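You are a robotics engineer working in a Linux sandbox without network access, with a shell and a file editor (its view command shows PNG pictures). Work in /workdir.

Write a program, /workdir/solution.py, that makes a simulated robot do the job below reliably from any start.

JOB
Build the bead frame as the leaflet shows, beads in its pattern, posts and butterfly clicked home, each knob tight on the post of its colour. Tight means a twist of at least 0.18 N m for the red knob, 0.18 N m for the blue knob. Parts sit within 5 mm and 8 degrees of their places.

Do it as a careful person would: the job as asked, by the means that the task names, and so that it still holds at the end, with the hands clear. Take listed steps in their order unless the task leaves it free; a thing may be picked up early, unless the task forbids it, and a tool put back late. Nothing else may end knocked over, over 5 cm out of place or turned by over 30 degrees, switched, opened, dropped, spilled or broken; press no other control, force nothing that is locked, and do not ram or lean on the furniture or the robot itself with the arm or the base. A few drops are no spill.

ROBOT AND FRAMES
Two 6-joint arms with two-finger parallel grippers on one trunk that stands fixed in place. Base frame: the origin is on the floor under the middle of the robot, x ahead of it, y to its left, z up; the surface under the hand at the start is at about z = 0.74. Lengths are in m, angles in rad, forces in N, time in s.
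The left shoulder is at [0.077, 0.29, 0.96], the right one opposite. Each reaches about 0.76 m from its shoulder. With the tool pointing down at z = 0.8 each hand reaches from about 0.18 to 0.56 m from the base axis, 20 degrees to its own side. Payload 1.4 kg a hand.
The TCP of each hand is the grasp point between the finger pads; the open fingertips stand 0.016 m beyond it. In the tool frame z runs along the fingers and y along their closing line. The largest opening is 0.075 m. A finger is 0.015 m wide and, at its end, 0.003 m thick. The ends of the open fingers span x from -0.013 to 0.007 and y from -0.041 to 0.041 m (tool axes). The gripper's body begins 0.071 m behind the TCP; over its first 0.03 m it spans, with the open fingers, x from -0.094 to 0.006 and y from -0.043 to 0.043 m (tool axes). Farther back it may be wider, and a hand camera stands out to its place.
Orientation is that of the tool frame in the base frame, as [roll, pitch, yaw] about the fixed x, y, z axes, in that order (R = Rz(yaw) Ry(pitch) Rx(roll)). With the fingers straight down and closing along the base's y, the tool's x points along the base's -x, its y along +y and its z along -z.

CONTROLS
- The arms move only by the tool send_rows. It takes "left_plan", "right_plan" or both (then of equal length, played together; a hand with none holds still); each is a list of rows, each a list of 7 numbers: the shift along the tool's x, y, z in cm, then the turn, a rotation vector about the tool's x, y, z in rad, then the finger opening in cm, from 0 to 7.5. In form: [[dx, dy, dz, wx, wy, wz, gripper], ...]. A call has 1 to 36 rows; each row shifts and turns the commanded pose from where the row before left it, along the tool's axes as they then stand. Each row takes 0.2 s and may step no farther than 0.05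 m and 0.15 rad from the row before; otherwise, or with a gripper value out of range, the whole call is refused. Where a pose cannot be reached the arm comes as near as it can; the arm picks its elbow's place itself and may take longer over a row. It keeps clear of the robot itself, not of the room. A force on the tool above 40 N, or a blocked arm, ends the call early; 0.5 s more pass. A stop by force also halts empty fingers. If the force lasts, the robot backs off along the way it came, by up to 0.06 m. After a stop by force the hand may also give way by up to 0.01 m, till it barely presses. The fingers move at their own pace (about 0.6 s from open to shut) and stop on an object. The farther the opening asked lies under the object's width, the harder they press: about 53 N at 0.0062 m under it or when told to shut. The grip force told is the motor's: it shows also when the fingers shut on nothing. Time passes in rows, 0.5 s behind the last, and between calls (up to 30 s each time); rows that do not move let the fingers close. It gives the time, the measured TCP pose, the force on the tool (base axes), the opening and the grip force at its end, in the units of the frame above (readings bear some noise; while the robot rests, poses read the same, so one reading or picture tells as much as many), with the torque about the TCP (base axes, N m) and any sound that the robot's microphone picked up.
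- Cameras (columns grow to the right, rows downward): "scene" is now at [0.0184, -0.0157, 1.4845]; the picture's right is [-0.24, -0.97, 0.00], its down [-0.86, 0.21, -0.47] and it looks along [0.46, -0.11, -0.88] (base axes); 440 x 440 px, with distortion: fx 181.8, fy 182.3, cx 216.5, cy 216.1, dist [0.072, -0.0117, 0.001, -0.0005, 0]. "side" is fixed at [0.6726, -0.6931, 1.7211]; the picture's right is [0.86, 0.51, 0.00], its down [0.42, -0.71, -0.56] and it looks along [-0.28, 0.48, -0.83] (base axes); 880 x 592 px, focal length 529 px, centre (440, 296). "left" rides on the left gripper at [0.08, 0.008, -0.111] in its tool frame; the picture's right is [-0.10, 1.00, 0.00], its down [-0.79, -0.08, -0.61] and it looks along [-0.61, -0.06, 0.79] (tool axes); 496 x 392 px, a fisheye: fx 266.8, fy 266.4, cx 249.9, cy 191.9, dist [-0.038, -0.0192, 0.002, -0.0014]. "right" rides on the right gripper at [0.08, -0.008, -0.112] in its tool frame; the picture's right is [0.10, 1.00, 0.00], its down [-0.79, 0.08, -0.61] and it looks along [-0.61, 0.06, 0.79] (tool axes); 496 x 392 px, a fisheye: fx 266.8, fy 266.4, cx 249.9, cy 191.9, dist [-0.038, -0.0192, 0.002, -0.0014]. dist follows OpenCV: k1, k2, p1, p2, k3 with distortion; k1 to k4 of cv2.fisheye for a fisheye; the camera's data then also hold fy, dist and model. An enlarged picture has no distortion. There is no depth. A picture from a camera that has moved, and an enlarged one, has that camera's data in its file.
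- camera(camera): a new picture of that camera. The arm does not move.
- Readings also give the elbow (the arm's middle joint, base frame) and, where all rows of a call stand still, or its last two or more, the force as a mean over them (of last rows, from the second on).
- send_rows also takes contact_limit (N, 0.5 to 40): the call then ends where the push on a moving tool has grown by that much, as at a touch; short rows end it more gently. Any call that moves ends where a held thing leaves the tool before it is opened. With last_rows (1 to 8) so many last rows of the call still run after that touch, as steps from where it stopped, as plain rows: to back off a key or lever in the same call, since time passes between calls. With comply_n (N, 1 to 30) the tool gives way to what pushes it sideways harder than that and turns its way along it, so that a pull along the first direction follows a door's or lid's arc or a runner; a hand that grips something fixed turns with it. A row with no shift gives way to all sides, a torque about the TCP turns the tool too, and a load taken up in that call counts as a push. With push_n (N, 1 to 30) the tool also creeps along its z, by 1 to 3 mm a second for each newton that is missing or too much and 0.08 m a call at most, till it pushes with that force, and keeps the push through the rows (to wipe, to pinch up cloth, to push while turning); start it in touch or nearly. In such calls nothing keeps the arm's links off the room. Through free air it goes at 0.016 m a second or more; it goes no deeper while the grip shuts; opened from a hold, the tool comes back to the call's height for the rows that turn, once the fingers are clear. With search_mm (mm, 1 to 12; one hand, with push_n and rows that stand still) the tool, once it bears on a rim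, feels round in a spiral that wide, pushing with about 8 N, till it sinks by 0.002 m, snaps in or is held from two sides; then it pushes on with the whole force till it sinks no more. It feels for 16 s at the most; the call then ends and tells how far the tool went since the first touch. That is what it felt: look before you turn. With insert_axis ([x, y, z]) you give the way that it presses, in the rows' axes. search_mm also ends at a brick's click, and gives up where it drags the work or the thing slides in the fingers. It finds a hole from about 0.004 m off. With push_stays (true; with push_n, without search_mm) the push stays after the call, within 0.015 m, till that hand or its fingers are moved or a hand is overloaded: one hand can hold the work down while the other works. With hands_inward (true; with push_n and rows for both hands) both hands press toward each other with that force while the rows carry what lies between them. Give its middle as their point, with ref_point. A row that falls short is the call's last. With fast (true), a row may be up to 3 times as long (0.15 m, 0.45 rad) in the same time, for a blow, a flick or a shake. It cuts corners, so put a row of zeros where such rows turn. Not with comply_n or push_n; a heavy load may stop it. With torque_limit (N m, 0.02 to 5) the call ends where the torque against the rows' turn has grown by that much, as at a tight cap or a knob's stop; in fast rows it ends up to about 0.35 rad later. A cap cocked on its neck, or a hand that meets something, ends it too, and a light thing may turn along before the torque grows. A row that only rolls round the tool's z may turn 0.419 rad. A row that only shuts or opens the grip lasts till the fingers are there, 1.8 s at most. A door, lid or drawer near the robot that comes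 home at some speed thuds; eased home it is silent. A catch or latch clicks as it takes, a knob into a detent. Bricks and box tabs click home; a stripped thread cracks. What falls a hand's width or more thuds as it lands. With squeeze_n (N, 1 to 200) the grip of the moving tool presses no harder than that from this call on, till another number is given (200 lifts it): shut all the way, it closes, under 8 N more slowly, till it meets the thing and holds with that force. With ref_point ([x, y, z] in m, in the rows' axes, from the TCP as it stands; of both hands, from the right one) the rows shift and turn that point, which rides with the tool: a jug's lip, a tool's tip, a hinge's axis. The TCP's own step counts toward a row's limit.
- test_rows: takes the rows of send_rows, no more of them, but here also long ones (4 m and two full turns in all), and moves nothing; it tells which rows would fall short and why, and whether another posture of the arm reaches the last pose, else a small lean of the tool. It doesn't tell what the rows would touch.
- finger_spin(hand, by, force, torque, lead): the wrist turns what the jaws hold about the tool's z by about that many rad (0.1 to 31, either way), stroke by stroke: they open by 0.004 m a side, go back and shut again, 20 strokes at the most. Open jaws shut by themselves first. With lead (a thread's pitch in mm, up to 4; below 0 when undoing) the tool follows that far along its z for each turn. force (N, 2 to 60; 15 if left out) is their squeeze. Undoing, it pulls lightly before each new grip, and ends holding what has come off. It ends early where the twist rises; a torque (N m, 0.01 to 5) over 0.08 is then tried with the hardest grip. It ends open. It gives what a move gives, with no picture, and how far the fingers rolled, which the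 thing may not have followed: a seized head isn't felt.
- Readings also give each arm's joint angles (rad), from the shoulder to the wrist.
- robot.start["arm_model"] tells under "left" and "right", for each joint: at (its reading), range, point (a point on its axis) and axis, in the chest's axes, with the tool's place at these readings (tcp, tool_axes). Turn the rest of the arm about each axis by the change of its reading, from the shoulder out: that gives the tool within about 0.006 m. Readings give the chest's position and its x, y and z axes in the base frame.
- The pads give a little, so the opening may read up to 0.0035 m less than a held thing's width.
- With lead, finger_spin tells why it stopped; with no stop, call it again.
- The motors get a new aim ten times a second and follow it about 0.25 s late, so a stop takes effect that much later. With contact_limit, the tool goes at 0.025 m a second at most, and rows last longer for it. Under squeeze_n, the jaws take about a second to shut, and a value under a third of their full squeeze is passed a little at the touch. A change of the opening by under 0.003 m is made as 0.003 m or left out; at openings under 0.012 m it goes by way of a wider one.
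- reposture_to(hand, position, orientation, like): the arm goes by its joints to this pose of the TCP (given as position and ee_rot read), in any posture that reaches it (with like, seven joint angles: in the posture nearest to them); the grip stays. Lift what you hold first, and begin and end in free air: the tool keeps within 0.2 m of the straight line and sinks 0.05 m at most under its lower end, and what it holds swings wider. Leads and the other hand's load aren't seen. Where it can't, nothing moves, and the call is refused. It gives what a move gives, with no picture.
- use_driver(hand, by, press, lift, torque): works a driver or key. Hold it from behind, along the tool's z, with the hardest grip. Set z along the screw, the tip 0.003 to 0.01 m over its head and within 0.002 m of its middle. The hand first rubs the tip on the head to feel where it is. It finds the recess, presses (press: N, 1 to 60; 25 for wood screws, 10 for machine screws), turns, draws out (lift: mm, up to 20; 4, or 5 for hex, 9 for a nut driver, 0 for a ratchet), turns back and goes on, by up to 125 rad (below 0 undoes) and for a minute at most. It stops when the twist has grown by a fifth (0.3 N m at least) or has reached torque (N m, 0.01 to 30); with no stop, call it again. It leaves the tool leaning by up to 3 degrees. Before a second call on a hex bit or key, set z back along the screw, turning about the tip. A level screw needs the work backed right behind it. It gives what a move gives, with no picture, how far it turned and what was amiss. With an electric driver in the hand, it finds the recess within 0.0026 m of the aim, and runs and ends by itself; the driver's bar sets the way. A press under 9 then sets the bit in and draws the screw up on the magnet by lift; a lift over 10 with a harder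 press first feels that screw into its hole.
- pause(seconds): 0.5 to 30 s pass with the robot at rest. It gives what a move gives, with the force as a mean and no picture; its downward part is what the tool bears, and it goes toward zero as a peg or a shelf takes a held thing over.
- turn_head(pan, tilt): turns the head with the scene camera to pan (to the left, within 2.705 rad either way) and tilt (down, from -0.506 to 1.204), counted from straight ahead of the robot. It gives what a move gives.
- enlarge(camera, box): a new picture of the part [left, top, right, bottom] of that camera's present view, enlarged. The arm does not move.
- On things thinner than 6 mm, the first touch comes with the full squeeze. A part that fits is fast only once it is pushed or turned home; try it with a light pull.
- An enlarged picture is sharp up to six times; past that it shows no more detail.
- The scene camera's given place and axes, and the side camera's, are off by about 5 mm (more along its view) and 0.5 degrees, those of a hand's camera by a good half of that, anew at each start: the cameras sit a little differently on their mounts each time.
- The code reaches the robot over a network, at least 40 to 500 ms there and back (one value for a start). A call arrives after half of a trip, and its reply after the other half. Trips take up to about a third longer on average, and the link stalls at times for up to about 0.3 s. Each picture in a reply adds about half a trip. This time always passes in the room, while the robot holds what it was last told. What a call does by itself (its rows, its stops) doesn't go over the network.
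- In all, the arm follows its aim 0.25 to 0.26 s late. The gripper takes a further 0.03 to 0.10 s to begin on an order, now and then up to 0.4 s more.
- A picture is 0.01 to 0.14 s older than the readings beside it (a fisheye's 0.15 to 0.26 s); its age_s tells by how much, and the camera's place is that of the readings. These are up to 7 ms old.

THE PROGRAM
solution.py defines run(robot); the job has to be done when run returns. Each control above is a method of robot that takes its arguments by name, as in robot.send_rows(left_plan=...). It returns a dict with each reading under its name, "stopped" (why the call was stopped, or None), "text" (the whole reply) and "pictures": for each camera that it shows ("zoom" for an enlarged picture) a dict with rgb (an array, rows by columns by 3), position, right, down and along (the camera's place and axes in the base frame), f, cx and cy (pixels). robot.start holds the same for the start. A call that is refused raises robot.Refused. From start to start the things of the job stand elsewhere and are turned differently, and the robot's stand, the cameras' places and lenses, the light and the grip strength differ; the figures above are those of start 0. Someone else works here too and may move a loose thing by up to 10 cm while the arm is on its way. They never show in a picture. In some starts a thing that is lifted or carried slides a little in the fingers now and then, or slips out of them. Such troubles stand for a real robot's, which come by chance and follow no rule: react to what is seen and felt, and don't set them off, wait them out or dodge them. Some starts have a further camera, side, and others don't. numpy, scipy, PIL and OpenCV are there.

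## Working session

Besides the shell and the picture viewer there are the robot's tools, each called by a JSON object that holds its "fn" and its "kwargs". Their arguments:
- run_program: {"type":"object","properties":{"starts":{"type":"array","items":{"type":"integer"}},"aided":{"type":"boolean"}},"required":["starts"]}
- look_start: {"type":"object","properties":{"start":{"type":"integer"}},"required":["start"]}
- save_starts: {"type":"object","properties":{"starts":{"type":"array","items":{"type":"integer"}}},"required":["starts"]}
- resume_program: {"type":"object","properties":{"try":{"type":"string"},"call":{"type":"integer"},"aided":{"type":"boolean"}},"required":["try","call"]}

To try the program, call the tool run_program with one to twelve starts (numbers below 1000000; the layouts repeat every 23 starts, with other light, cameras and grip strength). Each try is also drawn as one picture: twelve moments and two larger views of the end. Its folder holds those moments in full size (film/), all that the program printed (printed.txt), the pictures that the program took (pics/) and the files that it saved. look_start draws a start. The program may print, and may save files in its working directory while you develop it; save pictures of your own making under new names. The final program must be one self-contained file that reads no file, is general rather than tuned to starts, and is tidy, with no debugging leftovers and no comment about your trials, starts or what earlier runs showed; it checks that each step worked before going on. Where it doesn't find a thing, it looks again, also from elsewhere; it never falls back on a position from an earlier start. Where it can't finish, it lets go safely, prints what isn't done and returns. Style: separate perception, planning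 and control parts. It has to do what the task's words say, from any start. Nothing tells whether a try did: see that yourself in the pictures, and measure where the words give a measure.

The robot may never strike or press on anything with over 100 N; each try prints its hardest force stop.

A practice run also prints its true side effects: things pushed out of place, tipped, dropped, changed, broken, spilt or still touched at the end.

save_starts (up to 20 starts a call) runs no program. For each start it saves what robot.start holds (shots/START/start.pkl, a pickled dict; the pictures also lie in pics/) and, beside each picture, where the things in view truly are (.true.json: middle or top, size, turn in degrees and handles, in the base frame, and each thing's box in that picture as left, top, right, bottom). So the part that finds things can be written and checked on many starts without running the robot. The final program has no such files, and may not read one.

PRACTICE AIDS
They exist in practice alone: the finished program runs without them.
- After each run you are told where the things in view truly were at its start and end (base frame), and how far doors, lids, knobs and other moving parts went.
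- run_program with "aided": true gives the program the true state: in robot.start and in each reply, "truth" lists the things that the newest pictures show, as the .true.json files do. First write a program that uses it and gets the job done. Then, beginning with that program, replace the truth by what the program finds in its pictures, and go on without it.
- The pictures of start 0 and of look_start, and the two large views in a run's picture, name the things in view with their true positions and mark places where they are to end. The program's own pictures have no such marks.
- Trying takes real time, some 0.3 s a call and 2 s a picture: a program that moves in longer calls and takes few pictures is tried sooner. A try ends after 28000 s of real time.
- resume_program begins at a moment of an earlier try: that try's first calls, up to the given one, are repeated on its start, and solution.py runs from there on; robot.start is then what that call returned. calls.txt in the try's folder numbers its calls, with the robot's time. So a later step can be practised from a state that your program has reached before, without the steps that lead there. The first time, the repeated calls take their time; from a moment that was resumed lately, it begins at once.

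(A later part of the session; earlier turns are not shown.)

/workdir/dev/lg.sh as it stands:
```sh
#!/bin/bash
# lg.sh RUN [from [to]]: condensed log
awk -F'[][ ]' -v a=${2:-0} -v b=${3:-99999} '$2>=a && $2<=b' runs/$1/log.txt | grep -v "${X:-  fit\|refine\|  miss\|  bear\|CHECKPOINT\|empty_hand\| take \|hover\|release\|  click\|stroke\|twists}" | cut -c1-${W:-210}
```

```bash
cd /workdir && cat src/f_planning.py
```

```text
# ======================================================================================
# Planning: clearances, paths, grasps, and where to put things.
# ======================================================================================

ROOMY, TIGHT = 0.013, 0.0015             # clearance in free moves, and the least next to a part
SPARE = 0.009                            # between an open finger and the part it is about to take
ALOFT = np.array([[0.0, 1.3, 1.3, 1.57], [0.3, 1.0, 0.9, 1.57]])         # middle joints that carry the hand over the frame
JOINT_LEVERS = np.array([0.45, 0.45, 0.35, 0.22, 0.16, 0.12])
FINGER_SKIN = np.vstack([skin(gripper_solids(0)[2:3], 0.006), skin(gripper_solids(0)[3:4], 0.010)])
HAND_SKIN = {hand: np.vstack([skin(PALM, 0.013), skin(camera_solids(hand), 0.008)]) for hand in SIDES}
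TRUNK = {hand: trunk_bodies(hand) for hand in SIDES}


def strain(model, tools):
    """A cost for tool poses that bring joints near the ends of their ranges; infinite beyond them."""
    margin = model.slack(model.solve(tools))
    return np.where(margin > 0.05, 3 * np.clip(1 - margin / 0.3, 0, 1) ** 2, np.inf)


def raised(poses, height):
    return shift(z=height) @ poses


class Room:
    """What one arm has to keep clear of, with its fingers so far open and perhaps a load (thing, pose in the tool)."""

    def __init__(self, model, things, opening, load=None, margin=ROOMY):
        self.model, self.margin, self.far = model, margin, margin + 0.012
        finger = FINGER_SKIN + Y * opening / 2
        self.points = np.vstack([finger, finger * (1, -1, 1), HAND_SKIN[model.hand]]
                                + ([apply(load[1], load[0].shape.skin)] if load else []))
        self.bodies = bodies_of(things) + TRUNK[model.hand]
        boxes = np.array([apply(pose, solid.bounds) for pose, solid in self.bodies])
        self.low, self.high = boxes.min(1) - self.far, boxes.max(1) + self.far

    def clearance(self, joints):
        """The distance to the nearest obstacle for each posture."""
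        tools, (_, elbow, end, wrist, motor) = forward(self.model.hand, joints)
        links = [elbow + (end - elbow) * t for t in (0.3, 0.5, 0.7, 0.85, 1)] + [(end + wrist) / 2, wrist, motor]
        tools, links = self.model.root @ tools, apply(self.model.root, np.stack(links, 1))
        least = np.full(len(joints), self.far)
        for points, radius in ((apply(tools, self.points), 0.0), (links, 0.053)):
            low, high = points.min(1) - radius, points.max(1) + radius
            least = np.minimum(least, low[:, 2] - TABLE)
            close = ((low[None] < self.high[:, None]) & (high[None] > self.low[:, None])).all(-1)
            for i in np.flatnonzero(close.any(1)):
                (pose, solid), rows = self.bodies[i], np.flatnonzero(close[i])
                some = points[rows]
                row, column = np.nonzero(((some > self.low[i] - radius) & (some < self.high[i] + radius)).all(-1))
                np.minimum.at(least, rows[row], solid.distance(apply(inverse(pose), some[row, column])) - radius)
        return least

    def clearance_at(self, tools, slack=0.03):
        """The same for tool poses; negative where one is out of reach."""
        joints = self.model.solve(np.reshape(tools, (-1, 4, 4)))
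        return np.where(self.model.slack(joints) > slack, self.clearance(joints), -1)

    def way_out(self, tool, least=0.03, roomy=ROOMY):
        """The end of a straight move from a tight place into the open, or None."""
        back, inward = -tool[:3, 2], tool[:3, 0]
        steps = np.r_[0, 0.006, np.arange(0.012, 0.14 if roomy == ROOMY else 0.2, 0.012)]
        slack = min(0.03, self.model.slack(self.model.solve(tool)) - 0.02)
        for way in (back, Z, unit(back + Z), unit(back + inward), inward):
            tools = np.array([frame(way * step) @ tool for step in steps])
            clear = self.clearance_at(tools[:7], slack)
            if not (clear[-1] > roomy and least <= steps[6]) and clear[1:].min() > min(0, clear[0] - 0.001):
                clear = np.r_[clear, self.clearance_at(tools[7:], slack)]
            passable = np.cumprod(clear >= min(clear[0] - 0.0005, 0.003)) > 0
            free = np.flatnonzero(passable & (clear > roomy) & (steps[:len(clear)] >= least))
            if len(free):
                return tools[free[0]]
        return None

    def exits(self, start, goal):
        """Postures that are likely to lead out of tight places, or over everything."""
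        tools = self.model.tool(np.array([start, goal]))
        steps = (0.03, 0.06, 0.1, 0.17, 0.25)
        beside = [frame(way * step) @ tool for tool in tools for step in steps
                  for aside in (tool[:3, 0], -tool[:3, 0], -tool[:3, 2]) for way in (aside, unit(Z + aside))]
        above = [raised(tool, step) for tool in tools for step in steps]
        aloft = [np.r_[joints[0], pitches, joints[5]] for joints in np.linspace(start, goal, 4) for pitches in ALOFT]
        return np.vstack([self.model.solve(np.array(beside + above)), aloft])

    def path(self, start, goal):
        """Postures that lead from start to goal through the open, or None.

        It tries the shortest route through scattered postures; where that is blocked, ways near by get a toll.
        """
        ends = self.clearance(np.array([start, goal])) - 0.001

        def spare(joints):
            allowed = np.full(len(joints), self.margin)
            for end, clear in zip((start, goal), ends):
                away = np.linalg.norm((joints - end) * JOINT_LEVERS, axis=1)
                allowed = np.minimum(allowed, clear + 0.03 * away + 0.12 * np.maximum(away - 0.08, 0))
            return self.clearance(joints) - allowed

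        def blockage(a, b):
            joints = np.linspace(a, b, int(np.linalg.norm((a - b) * JOINT_LEVERS) / 0.010) + 3)
            for some in (joints[2::5], joints):
                if (room := spare(some)).min() < 0:
                    return some[np.argmin(room)]
            return None

        def toll(place):
            away = np.linalg.norm((nodes - place) * JOINT_LEVERS, axis=1)
            return 0.04 * (away[:, None] + away - lengths < 0.015)

        verdicts, random = {(0, 1): blockage(start, goal)}, np.random.default_rng(0)
        nodes, more = np.array([start, goal]), self.exits(start, goal)
        if verdicts[0, 1] is None:
            return nodes
        for scatter in (0.15, 0.25, 0.35, 0.5, 0.7):
            middles = start + (goal - start) * np.clip(random.uniform(-0.2, 1.2, (90, 1)), 0, 1)
            more = np.vstack([more, middles + random.normal(size=middles.shape) * scatter * (0.7, 1, 1, 1, 0.5, 1)])
            nodes, more = np.vstack([nodes, more[(self.model.slack(more) > 0.07) & (spare(more) > 0.001)]]), more[:0]
            lengths = np.linalg.norm((nodes[:, None] - nodes) * JOINT_LEVERS, axis=2)
            costs = lengths + 0.02 + sum(toll(place) for place in verdicts.values() if place is not None)
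            for _ in range(70):
                for (i, j), place in verdicts.items():
                    costs[i, j] = costs[j, i] = lengths[i, j] if place is None else np.inf
                before = dijkstra(costs, indices=0, return_predecessors=True)[1]
                if before[1] < 0:
                    break
                route = [1]
                while route[0] != 0:
                    route.insert(0, before[route[0]])
                for edge in (tuple(sorted(pair)) for pair in zip(route, route[1:])):
                    if edge not in verdicts:
                        verdicts[edge] = blockage(nodes[edge[0]], nodes[edge[1]])
                    if verdicts[edge] is not None:
                        costs += toll(verdicts[edge])
                        break
                else:
                    return nodes[route]
        return None


@functools.lru_cache
def grasps_of(kind):
    """All ways to hold a part: the tool's poses in its frame, the widths between the pads, and costs."""
    poses, widths, costs = [], [], []
    angles = np.arange(0, 360, 5) * DEG
    for (point, axis, width, cost), sign in itertools.product(SHAPES[kind].pinches, (1, -1)):
        down = -Z if abs(axis[2]) < 0.5 else X
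        axes = np.c_[np.cross(sign * axis, down), sign * axis, down] @ spins(1, angles)
        for short, extra in ((0, 0), (0.005, 0.4), (0.009, 1.5), (0.0125, 3)):
            poses += [frame(point - short * a[:, 2], a) for a in axes]
            widths += [width] * len(axes)
            costs += [cost + extra] * len(axes)
    poses, costs = np.array(poses), np.array(costs)
    if SHAPES[kind].tall:                                       # the camera should see past a tall part to its foot
        eyes = unit(apply(poses, CAMERA_PLACE[None])[:, 0])
        costs += 4 * np.clip(1 - np.hypot(eyes[:, 0], eyes[:, 1]) / 0.3, 0, 1)
    return poses, np.array(widths), costs


def slant_cost(tools):
    slant = np.arccos(np.clip(-tools[..., 2, 2], -1, 1))
    return np.where(slant < 70 * DEG, slant ** 2, np.inf)


class Goal:
    """Where a part is to go: its equal end poses, how far above them it comes in, and how far it may slide down."""

    def __init__(self, poses, rise, slide=0.0, upright_tool=False, costs=None):
        self.poses, self.rise, self.slide, self.upright_tool = np.array(poses), rise, slide, upright_tool
        self.costs = np.zeros(len(poses)) if costs is None else np.array(costs)


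class Transfer:
    """A plan to take a thing with one hand and bring it to one of a goal's poses."""

    def __init__(self, cost, hand, thing, grasp, width, end):
        self.cost, self.hand, self.thing, self.grasp, self.width, self.end = cost, hand, thing, grasp, width, end


def opening_for(width, spare=SPARE):
    return min(WIDEST, width + 2 * spare)


def in_stand(thing):
    return thing.kind in STAND_DEPTH and lean(thing.pose) < 0.5


def lift_height(thing):
    """How far a thing must rise to come free of the table, or of the stand it is in."""
    return STAND_DEPTH[thing.kind] + 0.016 if in_stand(thing) else 0.024


def tightness(clearance):
    return 3 * max(0, 1 - clearance / 0.008) ** 2 if clearance > TIGHT else np.inf


class Planner:
    """Chooses hand and grasp for one thing among the others."""

    def __init__(self, models, thing, others):
        self.models, self.thing, self.others = models, thing, others
        grasps, self.widths, costs = grasps_of(thing.kind)
        tips = apply(thing.pose @ grasps, np.array([(x, 0, z) for x, z, _ in FINGER[:2]]))
        rises = np.maximum(0, TABLE + 0.002 - tips[..., 2].min(1))               # that keep the fingertips off the table
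        self.grasps, self.costs = grasps.copy(), costs + np.where(rises < 0.007, 500 * rises, np.inf)
        self.grasps[:, :3, 3] += np.outer(rises, thing.pose[2, :3])
        for failed in thing.failed_grasps:
            self.costs = self.costs + 2.0 * (np.einsum("nij,ij->n", self.grasps[:, :3, :3], failed[:3, :3]) > 2.85)
        self.taking, self.placing = {}, {}

    def taking_cost(self, hand, index):
        """The cost of the tightness around a grasp where the thing is now."""
        if (hand, index) not in self.taking:
            tool, width = self.thing.pose @ self.grasps[index], self.widths[index]
            room = Room(self.models[hand], self.others + [self.thing], opening_for(width))
            cost = tightness(room.clearance_at(tool)[0] + (0.002 if width > 0.058 else 0))
            if cost < np.inf:
                lifted = between(tool, raised(tool, lift_height(self.thing)), 2)
                if Room(self.models[hand], self.others, width).clearance_at(lifted).min() < TIGHT or room.way_out(tool) is None:
                    cost = np.inf
            self.taking[hand, index] = cost
        return self.taking[hand, index]

    def descent(self, hand, grasp, width, end, goal):
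        """The cost of bringing the thing down to an end pose, and how far above it the hand has to let go."""
        tool = end @ grasp
        key = (hand, width, goal.rise) + tuple(np.round(tool[:3].ravel(), 4) + 0.0)
        if key not in self.placing:
            heights = np.linspace(goal.rise + 0.008, 0, int(goal.rise / 0.008) + 2)
            room = Room(self.models[hand], self.others, opening_for(width, 0.005))
            clear = room.clearance_at(np.array([raised(tool, h) for h in heights]))
            limits = np.where(heights <= goal.slide, 0.005, TIGHT) if goal.slide else TIGHT
            count = int(np.cumprod(clear > limits).sum())
            cost, above = np.inf, heights[max(count - 1, 0)]
            if count and above <= goal.slide:
                placed = Thing(self.thing.kind, end)
                if Room(self.models[hand], self.others + [placed], opening_for(width, 0.005)).way_out(raised(tool, above), 0.01) is not None:
                    cost = tightness(clear[:count].min()) + 25 * above
            self.placing[key] = cost, above
        return self.placing[key]

    def end_costs(self, hand, grasps, goal):
        """The costs of posture for each grasp (rows) at each of the goal's poses (columns)."""
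        tools = goal.poses[None] @ grasps[:, None]
        costs = slant_cost(tools) + goal.costs
        if goal.upright_tool:
            costs[-tools[..., 2, 2] < np.cos(3 * DEG)] = np.inf
        some = np.isfinite(costs)
        costs[some] += np.maximum(*(strain(self.models[hand], raised(tools[some], h)) for h in (goal.slide, goal.rise + 0.012)))
        return costs

    def transfer(self, goal, hands=SIDES, effort=250):
        """The best direct way to bring the thing to the goal, or None."""
        options = []
        tools = self.thing.pose @ self.grasps
        for hand in hands:
            costs = self.costs + slant_cost(tools)
            usable = np.flatnonzero(np.isfinite(costs))
            costs[usable] += np.maximum(*(strain(self.models[hand], raised(tools[usable], h)) for h in (0, lift_height(self.thing))))
            usable = usable[np.isfinite(costs[usable])]
            totals = costs[usable, None] + self.end_costs(hand, self.grasps[usable], goal)
            options += [(totals[i, j], hand, usable[i], j) for i, j in zip(*np.nonzero(np.isfinite(totals)))]
        best, spent = None, len(self.taking) + len(self.placing)
        for cost, hand, index, j in sorted(options):
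            work = len(self.taking) + len(self.placing) - spent
            if best and (cost + 25 * max(0, goal.slide - 0.04) > best.cost - 0.1 or work > effort / 3) or work > effort:
                break
            cost += self.taking_cost(hand, index)
            if cost < (best.cost if best else np.inf):
                cost += self.descent(hand, self.grasps[index], self.widths[index], goal.poses[j], goal)[0]
                if cost < (best.cost if best else np.inf):
                    best = Transfer(cost, hand, self.thing, self.grasps[index], self.widths[index], goal.poses[j])
        return best

    def best_end(self, hand, grasp, width, goal):
        """The goal's pose that suits a thing already held by this grasp, or None."""
        costs = self.end_costs(hand, grasp[None], goal)[0]
        totals = [(costs[j] + self.descent(hand, grasp, width, goal.poses[j], goal)[0], j)
                  for j in np.argsort(costs)[:16] if costs[j] < np.inf]
        return goal.poses[min(totals)[1]] if totals and min(totals)[0] < np.inf else None


HOVER = 0.008                            # a part waits this far above the place where it first touches
RAIL_SEAT = BASE_TOP - TENON + POST_TOP
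ROD_TOP = BASE_TOP - ROD_DEPTH + ROD_LENGTH
KNOB_REACH = 0.355                       # from the shoulder, for a hand that points straight down on a knob


class Step:
    """One part to build in, with its seat on the base.

    depth: how far it goes down from its first touch. short: how far above its seat a light push leaves it.
    slide: how far it may slide down by itself.
    """

    def __init__(self, kind, x, z, depth, short=0.0, slide=0.0):
        self.kind, self.seat, self.depth, self.short, self.slide = kind, shift(x, 0, z), depth, short, slide
        self.part = None

    def goal(self, base):
        return Goal(base @ self.seat @ SHAPES[self.kind].twins, self.depth + HOVER, self.slide, "knob" in self.kind)


def building_steps(pattern):
    """The leaflet's steps in their order."""
    steps = [Step("rod", x, BASE_TOP - ROD_DEPTH, ROD_DEPTH) for x in ROD_PLACES]
    for layer, kinds in enumerate(pattern):
        z = BASE_TOP + layer * BEAD_HEIGHT
        steps += [Step(kind, x, z, ROD_TOP - z, slide=ROD_TOP - z - 0.025) for kind, x in zip(kinds, ROD_PLACES)]
    steps += [Step(colour + " post", x, BASE_TOP - TENON, TENON, 0.001) for colour, x in POST_PLACES.items()]
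    steps += [Step("rail", 0, RAIL_SEAT, STUD_TOP - POST_TOP)]
    steps += [Step(colour + " knob", x, RAIL_SEAT + RAIL_HEIGHT, STUD_TOP - POST_TOP - RAIL_HEIGHT, 0.0075)
              for colour, x in POST_PLACES.items()]
    return steps + [Step("butterfly", 0, RAIL_SEAT + RAIL_HEIGHT - PEG, PEG, 0.001)]


KNOB_GRASP = frame(Z * 0.022, DOWN)


def about_knob(knob, yaws):
    """Tool poses that hold the knob from above at these yaws."""
    return np.array([flat(*knob.pose[:2, 3], yaw, knob.pose[2, 3]) @ KNOB_GRASP for yaw in yaws])


def stroke(model, knob, tool, way):
    """Tool poses about the knob, from the tool's yaw to the end of the wrist's range; way is -1 for clockwise."""
    poses = about_knob(knob, heading(tool @ inverse(KNOB_GRASP)) + way * np.arange(0, 4.6, 0.06))
    joints = model.solve(poses)
    roll = joints[:, 5] * np.sign(np.median(np.diff(joints[:, 5])))
    others = model.slack(np.c_[joints[:, :5], np.zeros(len(joints))])
    return poses[:max(1, int(np.cumprod((roll < JOINT_RANGE[5, 1] - 0.2) & (others > 0.03)).sum()))]


def reaches(models, points):
    """The level distances of points from the left and the right shoulder."""
    return np.stack([model.reach(points) for model in models.values()], -1)


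class Floor:
    """A map of how far each cell of the table is from each thing, and from the table's edge."""

    def __init__(self, things, table):
        self.things, self.table = things, table
        self.distances = [self.distance_map(thing) for thing in things]

    @staticmethod
    def cells(points):
        return (points[..., :2] - MAP_CORNER) / CELL

    def distance_map(self, thing):
        free = np.ones(MAP_SIZE[::-1], np.float32)
        for pose, solid in thing.bodies():
            hull = cv2.convexHull(self.cells(apply(pose, solid.corners)).astype(np.float32))
            paint(MAP_SIZE, hull[:, 0], 0, free)
        return cv2.distanceTransform(free.astype(np.uint8), cv2.DIST_L2, 5) * CELL

    @staticmethod
    def footprints(shape, poses):
        sparse = shape.skin[np.unique(np.round(apply(poses[0], shape.skin)[:, :2] / 0.012), axis=0, return_index=True)[1]]
        return apply(poses, sparse)[..., :2]

    def distances_to(self, shape, poses):
        """For each pose of the shape, its distance from each thing."""
        cells = np.round(self.cells(self.footprints(shape, poses))).astype(int)
        column, row = np.moveaxis(np.clip(cells, 0, np.array(MAP_SIZE) - 1), -1, 0)
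        return np.array([distance[row, column].min(1) for distance in self.distances]).T

    def room(self, shape, poses):
        """For each pose of the shape: its distance from each thing, and from the table's edge."""
        points = self.footprints(shape, poses)
        return self.distances_to(shape, poses), np.minimum(points - self.table[0], self.table[1] - points).min((1, 2))


def building_sites(models, base, things, table):
    """Poses for the base from which the arms can do every step, the best first, each with the things in its way."""
    others = [thing for thing in things if thing is not base]
    poses = np.array([flat(x, y, yaw * DEG) for yaw in (90, 75, 105, 60, 120) for x in np.arange(0.28, 0.401, 0.01)
                      for y in np.arange(-0.34, 0.341, 0.015)])
    poses = poses @ turn(Z * np.pi * (base.pose[1, 0] < 0))
    floor = Floor(others, table)
    room, edge = floor.room(base.shape, poses)
    fixed = np.array([thing.kind in ("stand", "leaflet") or thing.kind in STAND_DEPTH for thing in others])
    in_way = (room < np.where(fixed, 0.015, 0.020)) | (floor.room(SHAPES["rail"], poses)[0] < 0.06) & ~fixed
    posts = reaches(models, apply(poses, np.outer(list(POST_PLACES.values()), X)))
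    rods = reaches(models, apply(poses, np.outer(ROD_PLACES, X))).max(1)
    costs = in_way.sum(1) + 2 * np.abs(poses[:, 0, 0]) + 30 * np.clip(posts.min(2).max(1) - 0.325, 0, 1)
    costs += 40 * np.clip(0.035 - edge, 0, 1) + 40 * np.clip(0.05 - room[:, fixed].min(1), 0, 1)
    for thing in others:
        taking = reaches(models, thing.centre)
        placing = posts.max(1) if "post" in thing.kind else rods
        if thing.kind not in ("stand", "leaflet") and "knob" not in thing.kind:
            effort = 5 * np.clip(taking - 0.55, 0, 1) + 5 * np.clip(placing - 0.42, 0, 1)
            costs += np.minimum(np.where((taking < 0.68) & (placing < 0.60), effort, np.inf).min(1), 1.5 + 3 * (thing.kind in STAND_DEPTH))
    costs[(edge < 0.012) | (in_way & fixed).any(1) | (posts.min(2).max(1) > KNOB_REACH) | (posts.min((1, 2)) < 0.22)] = np.inf
    return [(poses[i], [thing for thing, hit in zip(others, in_way[i]) if hit]) for i in np.argsort(costs) if costs[i] < np.inf]


def stopover(models, thing, others, table, goal, keep_clear=()):
    """A transfer to a free place on the table from which the thing can go on to the goal, or at least nearer to that."""
    shape, planner = thing.shape, Planner(models, thing, others)
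    floor = Floor(others + list(keep_clear), table)
    places = np.array([(x, y) for x in np.arange(0.22, 0.62, 0.02) for y in np.arange(-0.8, 0.6, 0.02)])
    tall = np.array([apply(other.pose, other.shape.corners)[:, 2].max() > TABLE + 0.06 or other in keep_clear
                     for other in floor.things])
    target = reaches(models, goal.poses[0, :3, 3])
    onward = (np.abs(reaches(models, places) - 0.34) * 8 + 10 * np.clip(target - (KNOB_REACH if goal.upright_tool else 0.47), 0, 1) * (
        10 if goal.upright_tool else 1)).min(1)
    giving = (8 * np.clip(reaches(models, places) - 0.42, 0, 1) + 100 * (reaches(models, places) > 0.66) + 20 * np.clip(
        reaches(models, thing.centre) - max(0.6, reaches(models, thing.centre).min()), 0, 1)).min(1)
    fallback = None
    for rest in sorted((rest for rest in shape.rests if lean(rest) < lean(thing.pose) + 0.5 or len(shape.rests) == 1), key=lean):
        round_ = lean(rest) < 0.1 and shape.order > 4
        yaws = np.arange(0, 360 / shape.order if lean(rest) < 0.1 else 360, 30) * DEG
        options = []
        for yaw in yaws[:1] if round_ else yaws:
            poses = np.array([shift(*place) for place in places]) @ flat(0, 0, yaw) @ rest
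            room, edge = floor.room(shape, poses)
            costs = onward + giving + np.linalg.norm(places - thing.centre[:2], axis=1)
            costs += 60 * np.clip(np.where(tall, 0.075, 0.04) - room, 0, 1).max(1) + 50 * np.clip(0.06 - edge, 0, 1)
            costs[(room < np.where(tall, 0.03, 0.02)).any(1) | (edge < 0.015)] = np.inf
            for _ in range(8):
                options.append((costs.min(), poses[np.argmin(costs)]))
                costs[np.linalg.norm(places - places[np.argmin(costs)], axis=1) < 0.05] = np.inf
        for cost, pose in sorted(options, key=lambda option: option[0])[:16]:
            plan = cost < 50 and planner.transfer(Goal(pose @ shape.twins, 0.02, 0.008 * (lean(rest) > 1)), effort=80)
            if plan and Planner(models, Thing(thing.kind, pose), others + list(keep_clear)).transfer(goal, effort=80):
                return plan
            fallback = fallback or plan
    return fallback or None


def resting_place(models, hand, load, others, table):
    """A free place on the table where the hand can put what it holds, at worst just as it is held; or None."""
    shape, floor, options = load.thing.shape, Floor(others, table), []
    as_held = frame(axes=load.thing.pose[:3, :3]) @ frame(-shape.centre)
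    as_held = raised(as_held, -apply(as_held, shape.corners)[:, 2].min())
    places = np.array([(x, y) for x in np.arange(0.22, 0.62, 0.02) for y in np.arange(-0.8, 0.6, 0.02)])
    places = places[np.abs(models[hand].reach(places) - 0.38) < 0.15]
    for rest, yaw in itertools.product(shape.rests + [as_held], np.arange(0, 360, 30) * DEG):
        poses = np.array([shift(*place) for place in places]) @ flat(0, 0, yaw) @ rest
        room, edge = floor.room(shape, poses)
        costs = 5 * np.abs(models[hand].reach(places) - 0.36) + 60 * np.clip(0.07 - np.minimum(room.min(1), edge), 0, 1)
        costs += 20 if rest is as_held else 3 * lean(rest)
        options += [(costs[i], poses[i]) for i in np.argsort(costs)[:12:4] if min(room[i].min(), edge[i]) > 0.015]
    planner = Planner(models, load.thing, others)
    for _, pose in sorted(options, key=lambda option: option[0]):
        end = planner.best_end(hand, inverse(load.pose), load.width, Goal(pose @ shape.twins, 0.03, 0.022))
        if end is not None:
            return end
    return None


def drag(models, thing, others):
    """For a thing out of reach: a hand, and the poses in which its shut fingertips draw the thing nearer by its top.

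    Rolled on its side, the hand can lie flatter and so reach farther than it can for a grasp.
    """
    hand = min(models, key=lambda hand: models[hand].reach(thing.centre))
    model, floor, room = models[hand], Floor(others, None), Room(models[hand], others, 0.0)
    height, options = apply(thing.pose, thing.shape.corners)[:, 2].max() - TABLE, []
    azimuth = np.arctan2(*(thing.centre - shoulder(hand))[1::-1])
    for length, swerve in itertools.product((0.08, 0.06, 0.04), np.array([0, 25, -25]) * DEG):
        way = -flat(0, 0, azimuth + swerve)[:3, 0]
        moves = np.array([frame(way * step) for step in np.linspace(0, length, 9)])
        if floor.distances_to(thing.shape, moves[1:] @ thing.pose).min() < 0.012:
            continue
        touch = frame(np.r_[thing.centre[:2], TABLE + height + 0.002] - 0.25 * height * way)
        for slant, roll, yaw in itertools.product(np.arange(30, 75, 4) * DEG, (0, 1.57, -1.57), (0, 0.17, -0.17)):
            tips = [turn(Z * (azimuth + yaw)) @ turn(Y * (easing - slant)) @ frame(axes=DOWN) @ turn(Z * roll)
                    for easing in np.linspace(0, 1.5 * length, 9)]
            tools = moves @ touch @ tips @ shift(z=-FINGERTIP)
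            cost = strain(model, tools).max() + slant ** 2 - 30 * length + abs(swerve)
            options += [(cost, tools)] * int(cost < np.inf)
        for _, tools in sorted(options, key=lambda option: option[0]):
            if room.clearance_at(np.r_[tools, raised(tools[[0, -1]], 0.03)]).min() > 0.005:
                return hand, tools
        options = []
    return None


def lookouts(room, points, things, count, farthest=0.45):
    """Varied postures in the open from which the hand's camera sees most of the points."""
    random, target = np.random.default_rng(0), points.mean(0)
    joints = random.uniform((-1.2, -0.2, 0.8, 0.2, 1.2, -1.5), (1.2, 1.3, 2.2, 1.4, 1.95, 1.5), (6000, 6))
    tools = room.model.tool(joints)
    cameras = tools @ room.model.mount
    rays = target - cameras[:, :3, 3]
    distances = np.linalg.norm(rays, axis=1)
    good = ((unit(rays) * cameras[:, :3, 2]).sum(1) > np.cos(32 * DEG)) & (unit(rays)[:, 2] < -0.5) & (distances > 0.16)
    good &= (tools[:, 2, 2] < -0.6) & (tools[:, 0, 3] > 0.2)
    good = np.flatnonzero(good & (distances < max(farthest, np.min(distances[good], initial=9) + 0.1)))[:250]
    good = good[room.clearance(joints[good]) > room.margin + 0.005] if len(good) else good
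    hand, shares = gripper_solids(WIDEST), []
    for i in good:
        seen = unit(apply(inverse(cameras[i]), points))[:, 2] > np.cos(42 * DEG)
        shares.append((seen & ~hidden(cameras[i, :3, 3], points, [(tools[i], s) for s in hand] + bodies_of(things))).mean())
    chosen, shares = [], np.array(shares)
    while len(chosen) < count and shares.max(initial=0) > 0.3:
        apart = np.min([np.linalg.norm((joints[good] - other) * (1, 1, 1, 1, 1, 0.5), axis=1) for other in chosen], 0) if chosen else 0
        best = np.argmax((2 * np.minimum(shares, 0.8) - 2 * distances[good] + np.minimum(apart, 1.0)) - 9 * (shares <= 0.3))
        chosen.append(joints[good[best]])
        shares[best] = 0
    return chosen


def showing_pose(room, tool, load, things, across_base, head):
    """A pose near the tool's in which the cameras see the load against a background of another colour."""
    options, model = [], room.model
    for offset in (0, 0.04, -0.04, 0.065, -0.065):
        pose = frame(offset * across_base) @ tool
        if room.clearance_at(between(tool, pose, 6)).min() > 0.008:
            views = [blank_view(pose @ model.mount, [(pose, solid) for solid in gripper_solids(load.width)])]
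            views += [blank_view(head, arm_bodies(model, model.solve(pose), load.width))] * int(load.thing.shape.tall)
            bodies, merit = Thing(load.thing.kind, pose @ load.pose).bodies(), 0
            foot = min(apply(place, solid.corners)[:, 2].min() for place, solid in bodies) + TENON * ("post" in load.thing.kind)
            for view in views:
                heights = outline(view, bodies, bodies_of(things) + view.blinds)[0][:, 2]
                merit += np.sqrt(len(heights) + 5 * (heights < foot + 0.02).sum())
            options.append((merit * (1 - abs(offset)), offset))
    return frame(max(options, default=(0, 0))[1] * across_base) @ tool
```

```bash
cd /workdir && cat src/b_parts.py
```

```text
# ======================================================================================
# The parts. Each has its origin at the middle of its foot, z up, x along its length.
# ======================================================================================

ROD_PLACES = (-0.064, 0.0, 0.064)       # along the base, from its red end
POST_PLACES = {"red": -0.135, "blue": 0.135}
BASE_TOP, BEAD_HEIGHT, ROD_LENGTH, ROD_DEPTH = 0.044, 0.035, 0.162, 0.023
TENON, POST_TOP, STUD_TOP, RAIL_HEIGHT, KNOB_HEIGHT, PEG = 0.022, 0.149, 0.189, 0.028, 0.021, 0.014
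STAND_TOP = 0.030
STAND_DEPTH = {"rod": 0.024, "red post": TENON, "blue post": TENON, "butterfly": PEG}
BEAD_COLOURS = {"ball": "red", "cube": "yellow", "drum": "green"}


class Shape:
    """What is known about one kind of part.

    holes: (centre, outward axis, radius) of the dark openings.
    pinches: (point, closing axis, width, cost) of the ways to hold it.
    order: how many equal places it has in a full turn about z; two_ended: alike upside down.
    rests: the turns under which it lies still on the table.
    marks: flat dark openings whose outlines show in close-ups.
    """

    def __init__(self, solids, holes=(), pinches=(), order=1, two_ended=False, rests=((0, 0, 0),), marks=()):
        self.solids, self.holes, self.pinches, self.order = solids, holes, pinches, order
        self.details = solids + list(marks)
        self.corners = np.vstack([solid.corners for solid in solids])
        self.centre = (self.corners.min(0) + self.corners.max(0)) / 2
        self.radius = np.linalg.norm(self.corners - self.centre, axis=1).max()
        self.tall = self.centre[2] > 0.05
        self.skin = skin(solids, 0.008) if pinches else None
        flips = [np.eye(4)] + [shift(z=2 * self.centre[2]) @ turn(X * np.pi)] * two_ended
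        self.twins = np.array([flip @ turn(Z * 2 * np.pi * i / order) for flip in flips for i in range(order)])
        self.rests = []
        for vector in rests:
            pose = turn(np.array(vector) * DEG) @ frame(-self.centre)
            self.rests.append(shift(z=-apply(pose, self.corners)[:, 2].min()) @ pose)


def across(count, height, width, cost=0.0):
    """Pinches through the z axis, evenly spread over a half turn."""
    return [(Z * height, np.array([np.cos(a), np.sin(a), 0]), width, cost) for a in np.arange(count) * np.pi / count]


def along_bar(places, height, width):
    return [(np.array([x, 0, height]), Y, width, 12 * abs(x)) for x in places]


def bead_shape(solid, width, order):
    bore = [(Z * BEAD_HEIGHT, Z, 0.0065), (Z * 0, -Z, 0.0065)]
    pinches = across(min(order // 2, 12), BEAD_HEIGHT / 2, width) + across(min(order // 2, 12), 0.025, width, 1.0)
    pinches += [(np.array([0, 0, BEAD_HEIGHT / 2]), Z, BEAD_HEIGHT, 3.0)]
    return Shape([solid], bore, pinches, order, True, [(0, 0, 0), (0, 90, 0)])


def post_shape(colour):
    """Its glossy top mirrors the room, so it counts as having no colour."""
    solids = [block(Z * (TENON + POST_TOP - 0.010) / 2, (0.026, 0.026, POST_TOP - 0.010 - TENON), colour, 0.003),
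              block(Z * (POST_TOP - 0.007), (0.026, 0.026, 0.014)),
              block(Z * TENON / 2, (0.018, 0.018, TENON)),
              turned([(0.004, POST_TOP), (0.004, STUD_TOP)], sides=12)]
    pinches = across(2, 0.136, 0.026) + across(2, 0.120, 0.026, 0.3) + across(2, 0.095, 0.026, 0.6)
    return Shape(solids, (), pinches, 4, rests=[(0, 0, 0), (0, 90, 0)])


def knob_shape(colour):
    heights = (0.0076, KNOB_HEIGHT)
    angles = np.linspace(-13, 13, 5) * DEG
    lobe = (0.0166 + 0.0011 * np.cos(8 * angles)) * np.exp(1j * angles)
    lobes = [Solid([(p.real, p.imag, z) for p in np.r_[lobe, -lobe] * 1j ** (i / 2) for z in heights], colour)
             for i in range(4)]
    solids = [turned([(0.0158, z) for z in heights], colour)] + lobes + [turned([(0.009, 0), (0.009, 0.0076)], sides=12)]
    return Shape(solids, [(Z * 0, -Z, 0.004)], across(12, 0.015, 0.034), 8, rests=[(0, 0, 0), (180, 0, 0), (0, 90, 0)])


def butterfly_shape():
    def wing(middle, long, short, slope, side):
        angles = np.arange(20) * np.pi / 10
        rim = middle + (long * np.cos(angles) + 1j * short * np.sin(angles)) * np.exp(1j * slope * DEG)
        return Solid([(side * p.real, y, PEG + p.imag) for p in rim for y in (-0.0054, 0.0054)], "purple")

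    ovals = [(0.0193 + 0.0373j, 0.0148, 0.0104, 43), (0.0136 + 0.0149j, 0.0131, 0.0112, -52)]
    solids = [wing(*oval, side) for oval in ovals for side in (-1, 1)]
    solids += [block(Z * (PEG + 0.0195), (0.010, 0.015, 0.039), None, 0.003), block(Z * PEG / 2, (0.014, 0.008, PEG))]
    pinches = [(Z * (PEG + 0.028), Y, 0.015, 0.0), (Z * (PEG + 0.040), X, 0.064, 1.0)]
    return Shape(solids, (), pinches, 2, rests=[(90, 0, 0)])


def make_shapes():
    ball = [(np.sqrt(0.0215 ** 2 - z * z), z + BEAD_HEIGHT / 2) for z in 0.0215 * np.sin(np.linspace(-0.951, 0.951, 13))]
    drum = [(0.019, 0), (0.021, 0.002), (0.021, 0.033), (0.019, BEAD_HEIGHT)]
    rod = [(0.004, 0), (0.005, 0.001), (0.005, ROD_LENGTH - 0.001), (0.004, ROD_LENGTH)]
    feet = [block((x, 0, 0.006), (0.048, 0.15, 0.012), colour, 0.0035) for colour, x in POST_PLACES.items()]
    rail_holes = [(np.array([x, 0, RAIL_HEIGHT]), Z, 0.004) for x in (-0.135, 0, 0.135)]
    rail_marks = [turned([(0.0045, RAIL_HEIGHT)], "dark", X * x, 20) for x in POST_PLACES.values()]
    rail_marks += [block(Z * RAIL_HEIGHT, (0.0145, 0.0085, 0), "dark")]
    shapes = {
        "base": Shape([block(Z * 0.028, (0.34, 0.05, 0.032), "wood", 0.002)] + feet,
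                      pinches=along_bar((0, -0.03, 0.03, -0.06, 0.06), 0.033, 0.05)),
        "stand": Shape([block(Z * STAND_TOP / 2, (0.21, 0.06, STAND_TOP), "wood")],
                       pinches=along_bar((0, -0.03, 0.03), 0.021, 0.06), order=2),
        "rail": Shape([block(Z * RAIL_HEIGHT / 2, (0.316, 0.04, RAIL_HEIGHT), "wood")], rail_holes,
                      along_bar((0, -0.03, 0.03, -0.06, 0.06), 0.019, 0.04), 2,
                      rests=[(0, 0, 0), (90, 0, 0), (180, 0, 0)], marks=rail_marks),
        "rod": Shape([turned(rod, "wood", sides=24)], (),
                     [pinch for z, cost in ((0.112, 0), (0.081, 0.3), (0.05, 0)) for pinch in across(12, z, 0.010, cost)],
                     24, True, [(0, 90, 0)]),
        "ball": bead_shape(turned(ball, "red"), 0.043, 24),
        "drum": bead_shape(turned(drum, "green"), 0.042, 24),
        "cube": bead_shape(block(Z * BEAD_HEIGHT / 2, (BEAD_HEIGHT,) * 3, "yellow", 0.003), BEAD_HEIGHT, 4),
        "butterfly": butterfly_shape(),
    }
    for colour in POST_PLACES:
        shapes[colour + " post"] = post_shape(colour)
        shapes[colour + " knob"] = knob_shape(colour)
    return shapes


SHAPES = make_shapes()
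KIT = {"base": 1, "rail": 1, "stand": 2, "red post": 1, "blue post": 1, "butterfly": 1, "rod": 3,
       "cube": 3, "drum": 3, "ball": 3, "red knob": 1, "blue knob": 1}

SHEET = (0.420, 0.297)                   # the leaflet leans back on a prop; x points into it
SHEET_POSE = shift(z=0.005) @ turn(Y * 30 * DEG)
SHAPES["leaflet"] = Shape([Solid([(x, y * SHEET[0] / 2, z) for x, z in ((0, 0), (0, 0.005), (0.149, 0.263), (0.19, 0))
                                  for y in (-1, 1)])])


class Thing:
    """A part on the table, in a hand, or built in (then seat is its pose on the base)."""

    def __init__(self, kind, pose):
        self.kind, self.shape, self.pose, self.seat = kind, SHAPES[kind], pose, None
        self.merit, self.failed_grasps = 1.0, []

    @property
    def centre(self):
        return apply(self.pose, self.shape.centre)

    def bodies(self):
        return [(self.pose, solid) for solid in self.shape.solids]


def bodies_of(things):
    return [body for thing in things for body in thing.bodies()]
```

```bash
cd /workdir && cat dev/ck.py; dev/lg.sh 038_start77 1150 1620 | tail -42; ls runs/038_start77/*.pkl | tail -3; ls runs/038_start77/t*top.jpg
```

```text
from off import *
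import sol,io
class Spy: pass
def ck(f):
    class U(pickle.Unpickler):
        def persistent_load(s,k): return None if k=='robot' else getattr(sol,k[6:]) if k.startswith('class ') else SHAPES[k]
    w=U(open(f,'rb')).load()
    for m in w.models.values():
        if not hasattr(m,'shift'): m.set_errors(m.errors)
    return w
from PIL import Image
def pic(w,f,hand):
    p=json.load(open(f+'.json'));rgb=np.array(Image.open(f+'.png').convert('RGB'))
    rd=given_pose(p);bl=[]
    if hand!='scene':
        a=w.arms[hand];a.reading=rd@inverse(a.model.given_mount);rd=solve_joints(hand,a.reading);bl=[(a.pose,s) for s in gripper_solids(a.width)]
        if a.load: a.load.thing.pose=a.pose@a.load.pose
    return View(rgb*w.cameras.gains[hand],p['f'],(p['cx']-.5,p['cy']-.5),w.cameras.calibration.camera_pose(hand,rd),bl)
def mm(d): return '(' + ' '.join(f'{v*1000:.1f}' for v in d[:3]) + ' | ' + ' '.join(f'{v/DEG:.1f}' for v in d[3:]) + ')'
def picfile(run,call):
    """the picture of this call number"""
    calls=[int(l.split()[0]) for l in open(f'/workdir/runs/{run}/calls.txt') if 'enlarge' in l]
    fs=sorted(glob.glob(f'/workdir/runs/{run}/pics/*_zoom.png'),key=lambda f:int(os.path.basename(f).split('_')[0]))
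    return fs[calls[-len(fs):].index(call)][:-4]
[1216 1588s] PRINT Trouble: the red knob is not in its place.
[1216 1588s] recover
[1217 1590s] look_again
[1226 1593s]   gone [] new [] missing ['red knob'] base [ 0.3549 -0.3423] 94.9
[1226 1593s] BUILD 15 red knob
[1248 1627s] RESULT red knob (-0.7 -0.7 0.6 | 0.0 0.0 0.0)
[1248 1627s] BUILD 16 blue knob
[1248 1627s]   plan right blue knob [ 0.35  -0.585  0.75 ] slant 0 cost 2.3 to [ 0.345 -0.21   0.937]
[1574 2015s] RESULT blue knob (-1.0 1.7 0.5 | 0.0 0.0 0.0)
[1574 2015s] BUILD 17 butterfly
[1574 2015s] PRINT Trouble: no butterfly is within reach.
[1574 2015s] recover
[1575 2019s] look_again
[1584 2023s]   gone [] new [] missing [] base [ 0.365  -0.3351] 90.8
[1584 2023s] BUILD 17 butterfly
[1584 2023s] PRINT Trouble: no butterfly is within reach.
[1584 2023s] recover
[1584 2023s] look_again
[1592 2023s]   gone [] new [] missing [] base [ 0.3651 -0.3351] 90.8
[1592 2023s] BUILD 17 butterfly
[1592 2023s] PRINT Trouble: no butterfly is within reach.
[1592 2023s] recover
[1592 2023s] look_again
[1600 2023s]   gone [] new [] missing [] base [ 0.3651 -0.3351] 90.8
[1600 2023s] BUILD 17 butterfly
[1600 2023s] PRINT Trouble: no butterfly is within reach.
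[1600 2023s] recover
[1600 2023s] look_again
[1608 2023s]   gone [] new [] missing [] base [ 0.365  -0.3351] 90.8
[1608 2023s] BUILD 17 butterfly
[1608 2023s] PRINT Trouble: no butterfly is within reach.
[1608 2023s] recover
[1608 2023s] look_again
[1616 2023s]   gone [] new [] missing [] base [ 0.3651 -0.3351] 90.8
[1616 2023s] BUILD 17 butterfly
[1616 2023s] PRINT Trouble: no butterfly is within reach.
[1616 2023s] PRINT Giving up: the same step has failed again and again.
[1616 2023s] PRINT Not built in: butterfly.
[1616 2023s] real 2592 cpu 353
runs/038_start77/ck0951.pkl
runs/038_start77/ck1248.pkl
runs/038_start77/ck1574.pkl
runs/038_start77/t0062_top.jpg
runs/038_start77/t0092_top.jpg
runs/038_start77/t1226_top.jpg
runs/038_start77/t1584_top.jpg
runs/038_start77/t1592_top.jpg
runs/038_start77/t1600_top.jpg
runs/038_start77/t1608_top.jpg
runs/038_start77/t1616_top.jpg
```

```bash
cd /workdir && cat src/c_robot.py | sed -n 1,194p
```

```text
# ======================================================================================
# The model of the robot.
# ======================================================================================

SIDES = {"left": -1, "right": 1}
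DOWN = np.diag([-1.0, 1.0, -1.0])
UPPER_ARM, FOREARM, WRIST_DROP = 0.264, np.array([0.245, 0, 0.06]), 0.074
STRAIGHT = np.arctan2(FOREARM[2], FOREARM[0])        # the elbow's angle when the arm is stretched out
WRIST_TO_TCP = np.array([0.044, 0, 0.1663])
JOINT_RANGE = np.array([[-1.7, 1.7], [-0.6, 2.059], [0.30, 2.6], [-1.536, 1.536], [0.035, 3.107], [-2.059, 2.059]])
STIFFNESS = np.array([400, 400, 400, 11, 11, 9])     # of the joints, in N m per radian
PARKED = np.array([-1.6, -0.1, 1.75, 1.4, 1.57, 0.0])
WAITING = np.array([-0.35, -0.05, 1.7, 1.2, 1.57, 0.0])
HEAD = (-0.15, 1.0)                      # pan and tilt that show the whole table
HOME = np.array([0.0, 0.26, 1.64, 1.24, 1.57, 0.0])
WIDEST, FINGERTIP = 0.075, 0.016
CAMERA_PLACE = np.array([0.08, 0, -0.111])


def shoulder(hand):
    return np.array([0.06, -0.3 * SIDES[hand], 0.96])


def spins(axis, angles):
    """Rotation matrices about the x, y or z axis (0, 1, 2) for an array of angles."""
    i, j = (axis + 1) % 3, (axis + 2) % 3
    axes = np.zeros(np.shape(angles) + (3, 3))
    axes[..., axis, axis] = 1
    axes[..., i, i] = axes[..., j, j] = np.cos(angles)
    axes[..., j, i] = np.sin(angles)
    axes[..., i, j] = -np.sin(angles)
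    return axes


def forward(hand, joints):
    """Tool poses for joint angles, and the places of the shoulder, elbow, forearm's end, wrist and wrist motor."""
    side, q = SIDES[hand], np.moveaxis(np.asarray(joints, float), -1, 0)
    plane = spins(2, side * q[0])
    root = shoulder(hand) + 0.02 * plane[..., 0]
    elbow = root + UPPER_ARM * (plane @ spins(1, q[1]))[..., 2]
    end = elbow + plane @ spins(1, q[1] + q[2] - np.pi / 2) @ FOREARM
    link = plane @ spins(1, q[1] + q[2] + q[3] - np.pi)
    wrist = end - WRIST_DROP * link[..., 2]
    tool = np.zeros(q.shape[1:] + (4, 4))
    tool[..., :3, :3] = link @ spins(0, side * (np.pi / 2 - q[4])) @ spins(2, -side * q[5]) @ DOWN
    tool[..., :3, 3] = wrist + tool[..., :3, :3] @ WRIST_TO_TCP
    tool[..., 3, 3] = 1
    return tool, (root, elbow, end, wrist, wrist + 0.065 * link[..., 0])


def solve_joints(hand, tools):
    """Joint angles for tool poses; out of reach, the elbow comes out straight and so out of range."""
    side = SIDES[hand]
    wrist = tools[..., :3, 3] - tools[..., :3, :3] @ WRIST_TO_TCP - shoulder(hand)
    azimuth = np.arctan2(wrist[..., 1], wrist[..., 0])
    m = spins(2, -azimuth) @ tools[..., :3, :3] @ DOWN
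    pitch = np.arctan2(m[..., 0, 2], m[..., 2, 2])
    roll = -np.arcsin(np.clip(m[..., 1, 2], -1, 1))
    yaw = np.arctan2(m[..., 1, 0], m[..., 1, 1])
    out = np.hypot(wrist[..., 0], wrist[..., 1]) - 0.02 + WRIST_DROP * np.sin(pitch)
    up = wrist[..., 2] + WRIST_DROP * np.cos(pitch)
    length = np.linalg.norm(FOREARM)
    bend = np.arccos(np.clip((out ** 2 + up ** 2 - UPPER_ARM ** 2 - length ** 2) / (2 * UPPER_ARM * length), -1, 1))
    lift = np.arctan2(out, up) - np.arctan2(length * np.sin(bend), UPPER_ARM + length * np.cos(bend))
    elbow = bend + STRAIGHT
    return np.stack([side * azimuth, lift, elbow, pitch + np.pi - lift - elbow, np.pi / 2 - side * roll, -side * yaw], -1)


def gravity_torques(hand, joints):
    """Rough torques of the arm's own weight about the three pitch joints, which bend under them."""
    tool, (root, elbow, end, wrist, _) = forward(hand, joints)
    outward = spins(2, SIDES[hand] * np.asarray(joints)[..., 0])[..., 0]
    masses = [(1.2, (root + elbow) / 2), (1.0, (elbow + end) / 2), (0.45, (end + wrist) / 2),
              (1.05, wrist + 0.05 * tool[..., :3, 2])]
    return np.stack([sum(9.81 * mass * ((place - pivot) * outward).sum(-1) for mass, place in masses[i:])
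                     for i, pivot in enumerate((root, elbow, end))], -1)


def joint_effects(hand, joints):
    """The tool's nudge for a radian of each joint, as rows."""
    side, (tool, (root, elbow, end, wrist, motor)) = SIDES[hand], forward(hand, joints)
    sideways = spins(2, side * joints[..., 0])[..., 1]
    axes = np.stack([0 * root + side * Z, *[sideways] * 3, -side * unit(motor - wrist), side * tool[..., :3, 2]], -2)
    levers = tool[..., None, :3, 3] - np.stack([0 * root + shoulder(hand), root, elbow, end, wrist, wrist], -2)
    return np.concatenate([np.cross(axes, levers), axes], -1)


def joint_rates(hand, joints, velocity):
    """The joints' rates that shift the tool with this velocity, damped where the elbow is nearly straight."""
    effects = joint_effects(hand, joints)
    normal = effects @ np.swapaxes(effects, -1, -2) + 1e-4 * np.eye(6)
    return np.linalg.solve(normal, (effects[..., :3] @ velocity)[..., None])[..., 0]


class ArmModel:
    """The true arm, and how it differs from its readings.

    The errors are the joints' offsets and bending, the camera's mount, a shift of the tool and a tilt of the
    arm's root. The shift acts through the joints, and counts from what makes the readings right in the home posture.
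    """

    EXPECTED = np.r_[np.zeros(6), 0.0015, 0.0025, 0.006, np.zeros(11)]
    DOUBT = np.r_[0.01, 0.015, 0.015, 0.045, 0.03, 0.045, 0.001, 0.0015, 0.003,
                  [0.0025] * 3, [0.004] * 3, [0.002] * 3, 0.01, 0.01]

    def __init__(self, hand, mount):
        self.hand, self.given_mount = hand, mount
        self.set_errors(self.EXPECTED)

    def set_errors(self, errors):
        self.errors, self.mount = errors, nudged(self.given_mount, errors[9:15])
        self.root = frame(shoulder(self.hand)) @ turn(np.r_[errors[18:], 0]) @ frame(-shoulder(self.hand))
        self.shift = errors[15:18] + (forward(self.hand, HOME)[0] - self.tool(self.bent(HOME)))[:3, 3]

    def bent(self, read):
        joints = read + self.errors[:6]
        joints[..., 1:4] += self.errors[6:9] * gravity_torques(self.hand, read)
        return joints

    def true_joints(self, read):
        joints = self.bent(read)
        return joints + joint_rates(self.hand, joints, self.shift)

    def rough_reading(self, joints):
        return solve_joints(self.hand, frame(-self.shift) @ forward(self.hand, joints)[0]) - self.errors[:6]

    def reading(self, joints):
        """The tool poses that are read in these true postures."""
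        read = self.rough_reading(joints)
        for _ in range(10):
            read[..., 2] = np.maximum(read[..., 2], STRAIGHT + 0.15)
            read = read + 0.8 * (joints - self.true_joints(read))
        return forward(self.hand, read)[0]

    def tool(self, joints):
        return self.root @ forward(self.hand, joints)[0]

    def solve(self, tools):
        return solve_joints(self.hand, inverse(self.root) @ tools)

    def slack(self, joints):
        """How far the nearest joint is from the end of its range, truly or by its reading.

        A shift toward the shoulder keeps the true elbow from getting straight.
        """
        read = self.rough_reading(joints)
        elbow = 3.4 * (read[..., 2] + self.errors[2] - STRAIGHT - 0.707 * (joints[..., 2] - STRAIGHT)) - 0.1
        margins = np.minimum(np.minimum(joints, read) - JOINT_RANGE[:, 0], JOINT_RANGE[:, 1] - np.maximum(joints, read))
        return np.minimum(margins.min(-1), np.minimum(elbow, read[..., 2] - STRAIGHT - 0.17))

    def reach(self, points):
        """The level distance of points from the shoulder, counting what the shift takes from the arm's length."""
        ways = np.asarray(points)[..., :2] - shoulder(self.hand)[:2]
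        return np.linalg.norm(ways, axis=-1) + np.maximum(0, -2 * unit(ways) @ self.shift[:2])


FINGER = [(0.006, 0.016, 0.003), (-0.008, 0.016, 0.003), (0.006, -0.008, 0.006), (-0.028, -0.008, 0.006),
          (0.006, -0.035, 0.017), (-0.050, -0.035, 0.017), (0.006, -0.052, 0.029), (-0.075, -0.052, 0.029),
          (0.006, -0.066, 0.029), (-0.094, -0.066, 0.029), (-0.094, -0.060, 0.029)]      # x, z, thickness
PALM = [block((-0.044, 0, -0.076), (0.100, 0.090, 0.028)),
        turned([(0.031, -0.17), (0.031, -0.09)], centre=(-0.044, 0, 0), sides=12)]


def gripper_solids(opening):
    """The fingers, the palm and the motor in the tool frame."""
    fingers = []
    for side in (-1, 1):
        for part in (FINGER[:4], FINGER[2:]):
            fingers.append(Solid([(x, side * (opening / 2 + y), z) for x, z, thickness in part for y in (0, thickness)]))
    return fingers + PALM


def camera_solids(hand):
    """The hand's camera and its bracket in the tool frame."""
    y = -0.008 * SIDES[hand]
    return [block((0.03, y / 2, -0.115), (0.09, 0.014, 0.010)), block((0.086, y, -0.116), (0.028, 0.024, 0.028))]


def arm_bodies(model, joints, opening):
    """The links and the gripper of an arm in this posture."""
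    points = apply(model.root, np.array(forward(model.hand, joints)[1]))
    bodies = [(model.tool(joints), solid) for solid in gripper_solids(opening) + camera_solids(model.hand)]
        axis, length = unit(b - a), np.linalg.norm(b - a)
        side = unit(np.cross(axis, (1, 2, 3)))
        bodies.append((frame(a, np.c_[side, np.cross(axis, side), axis]), turned([(0.05, -0.04), (0.05, length + 0.04)], sides=8)))
    return bodies


def trunk_bodies(hand):
    """The platform, the head's pole and this arm's own root."""
    solids = [block((0.03, 0, 0.86), (0.24, 0.85, 0.07)), block((-0.02, 0, 1.2), (0.08, 0.08, 0.7)),
              block(shoulder(hand), (0.10, 0.10, 0.14))]
    return [(np.eye(4), solid) for solid in solids]
```

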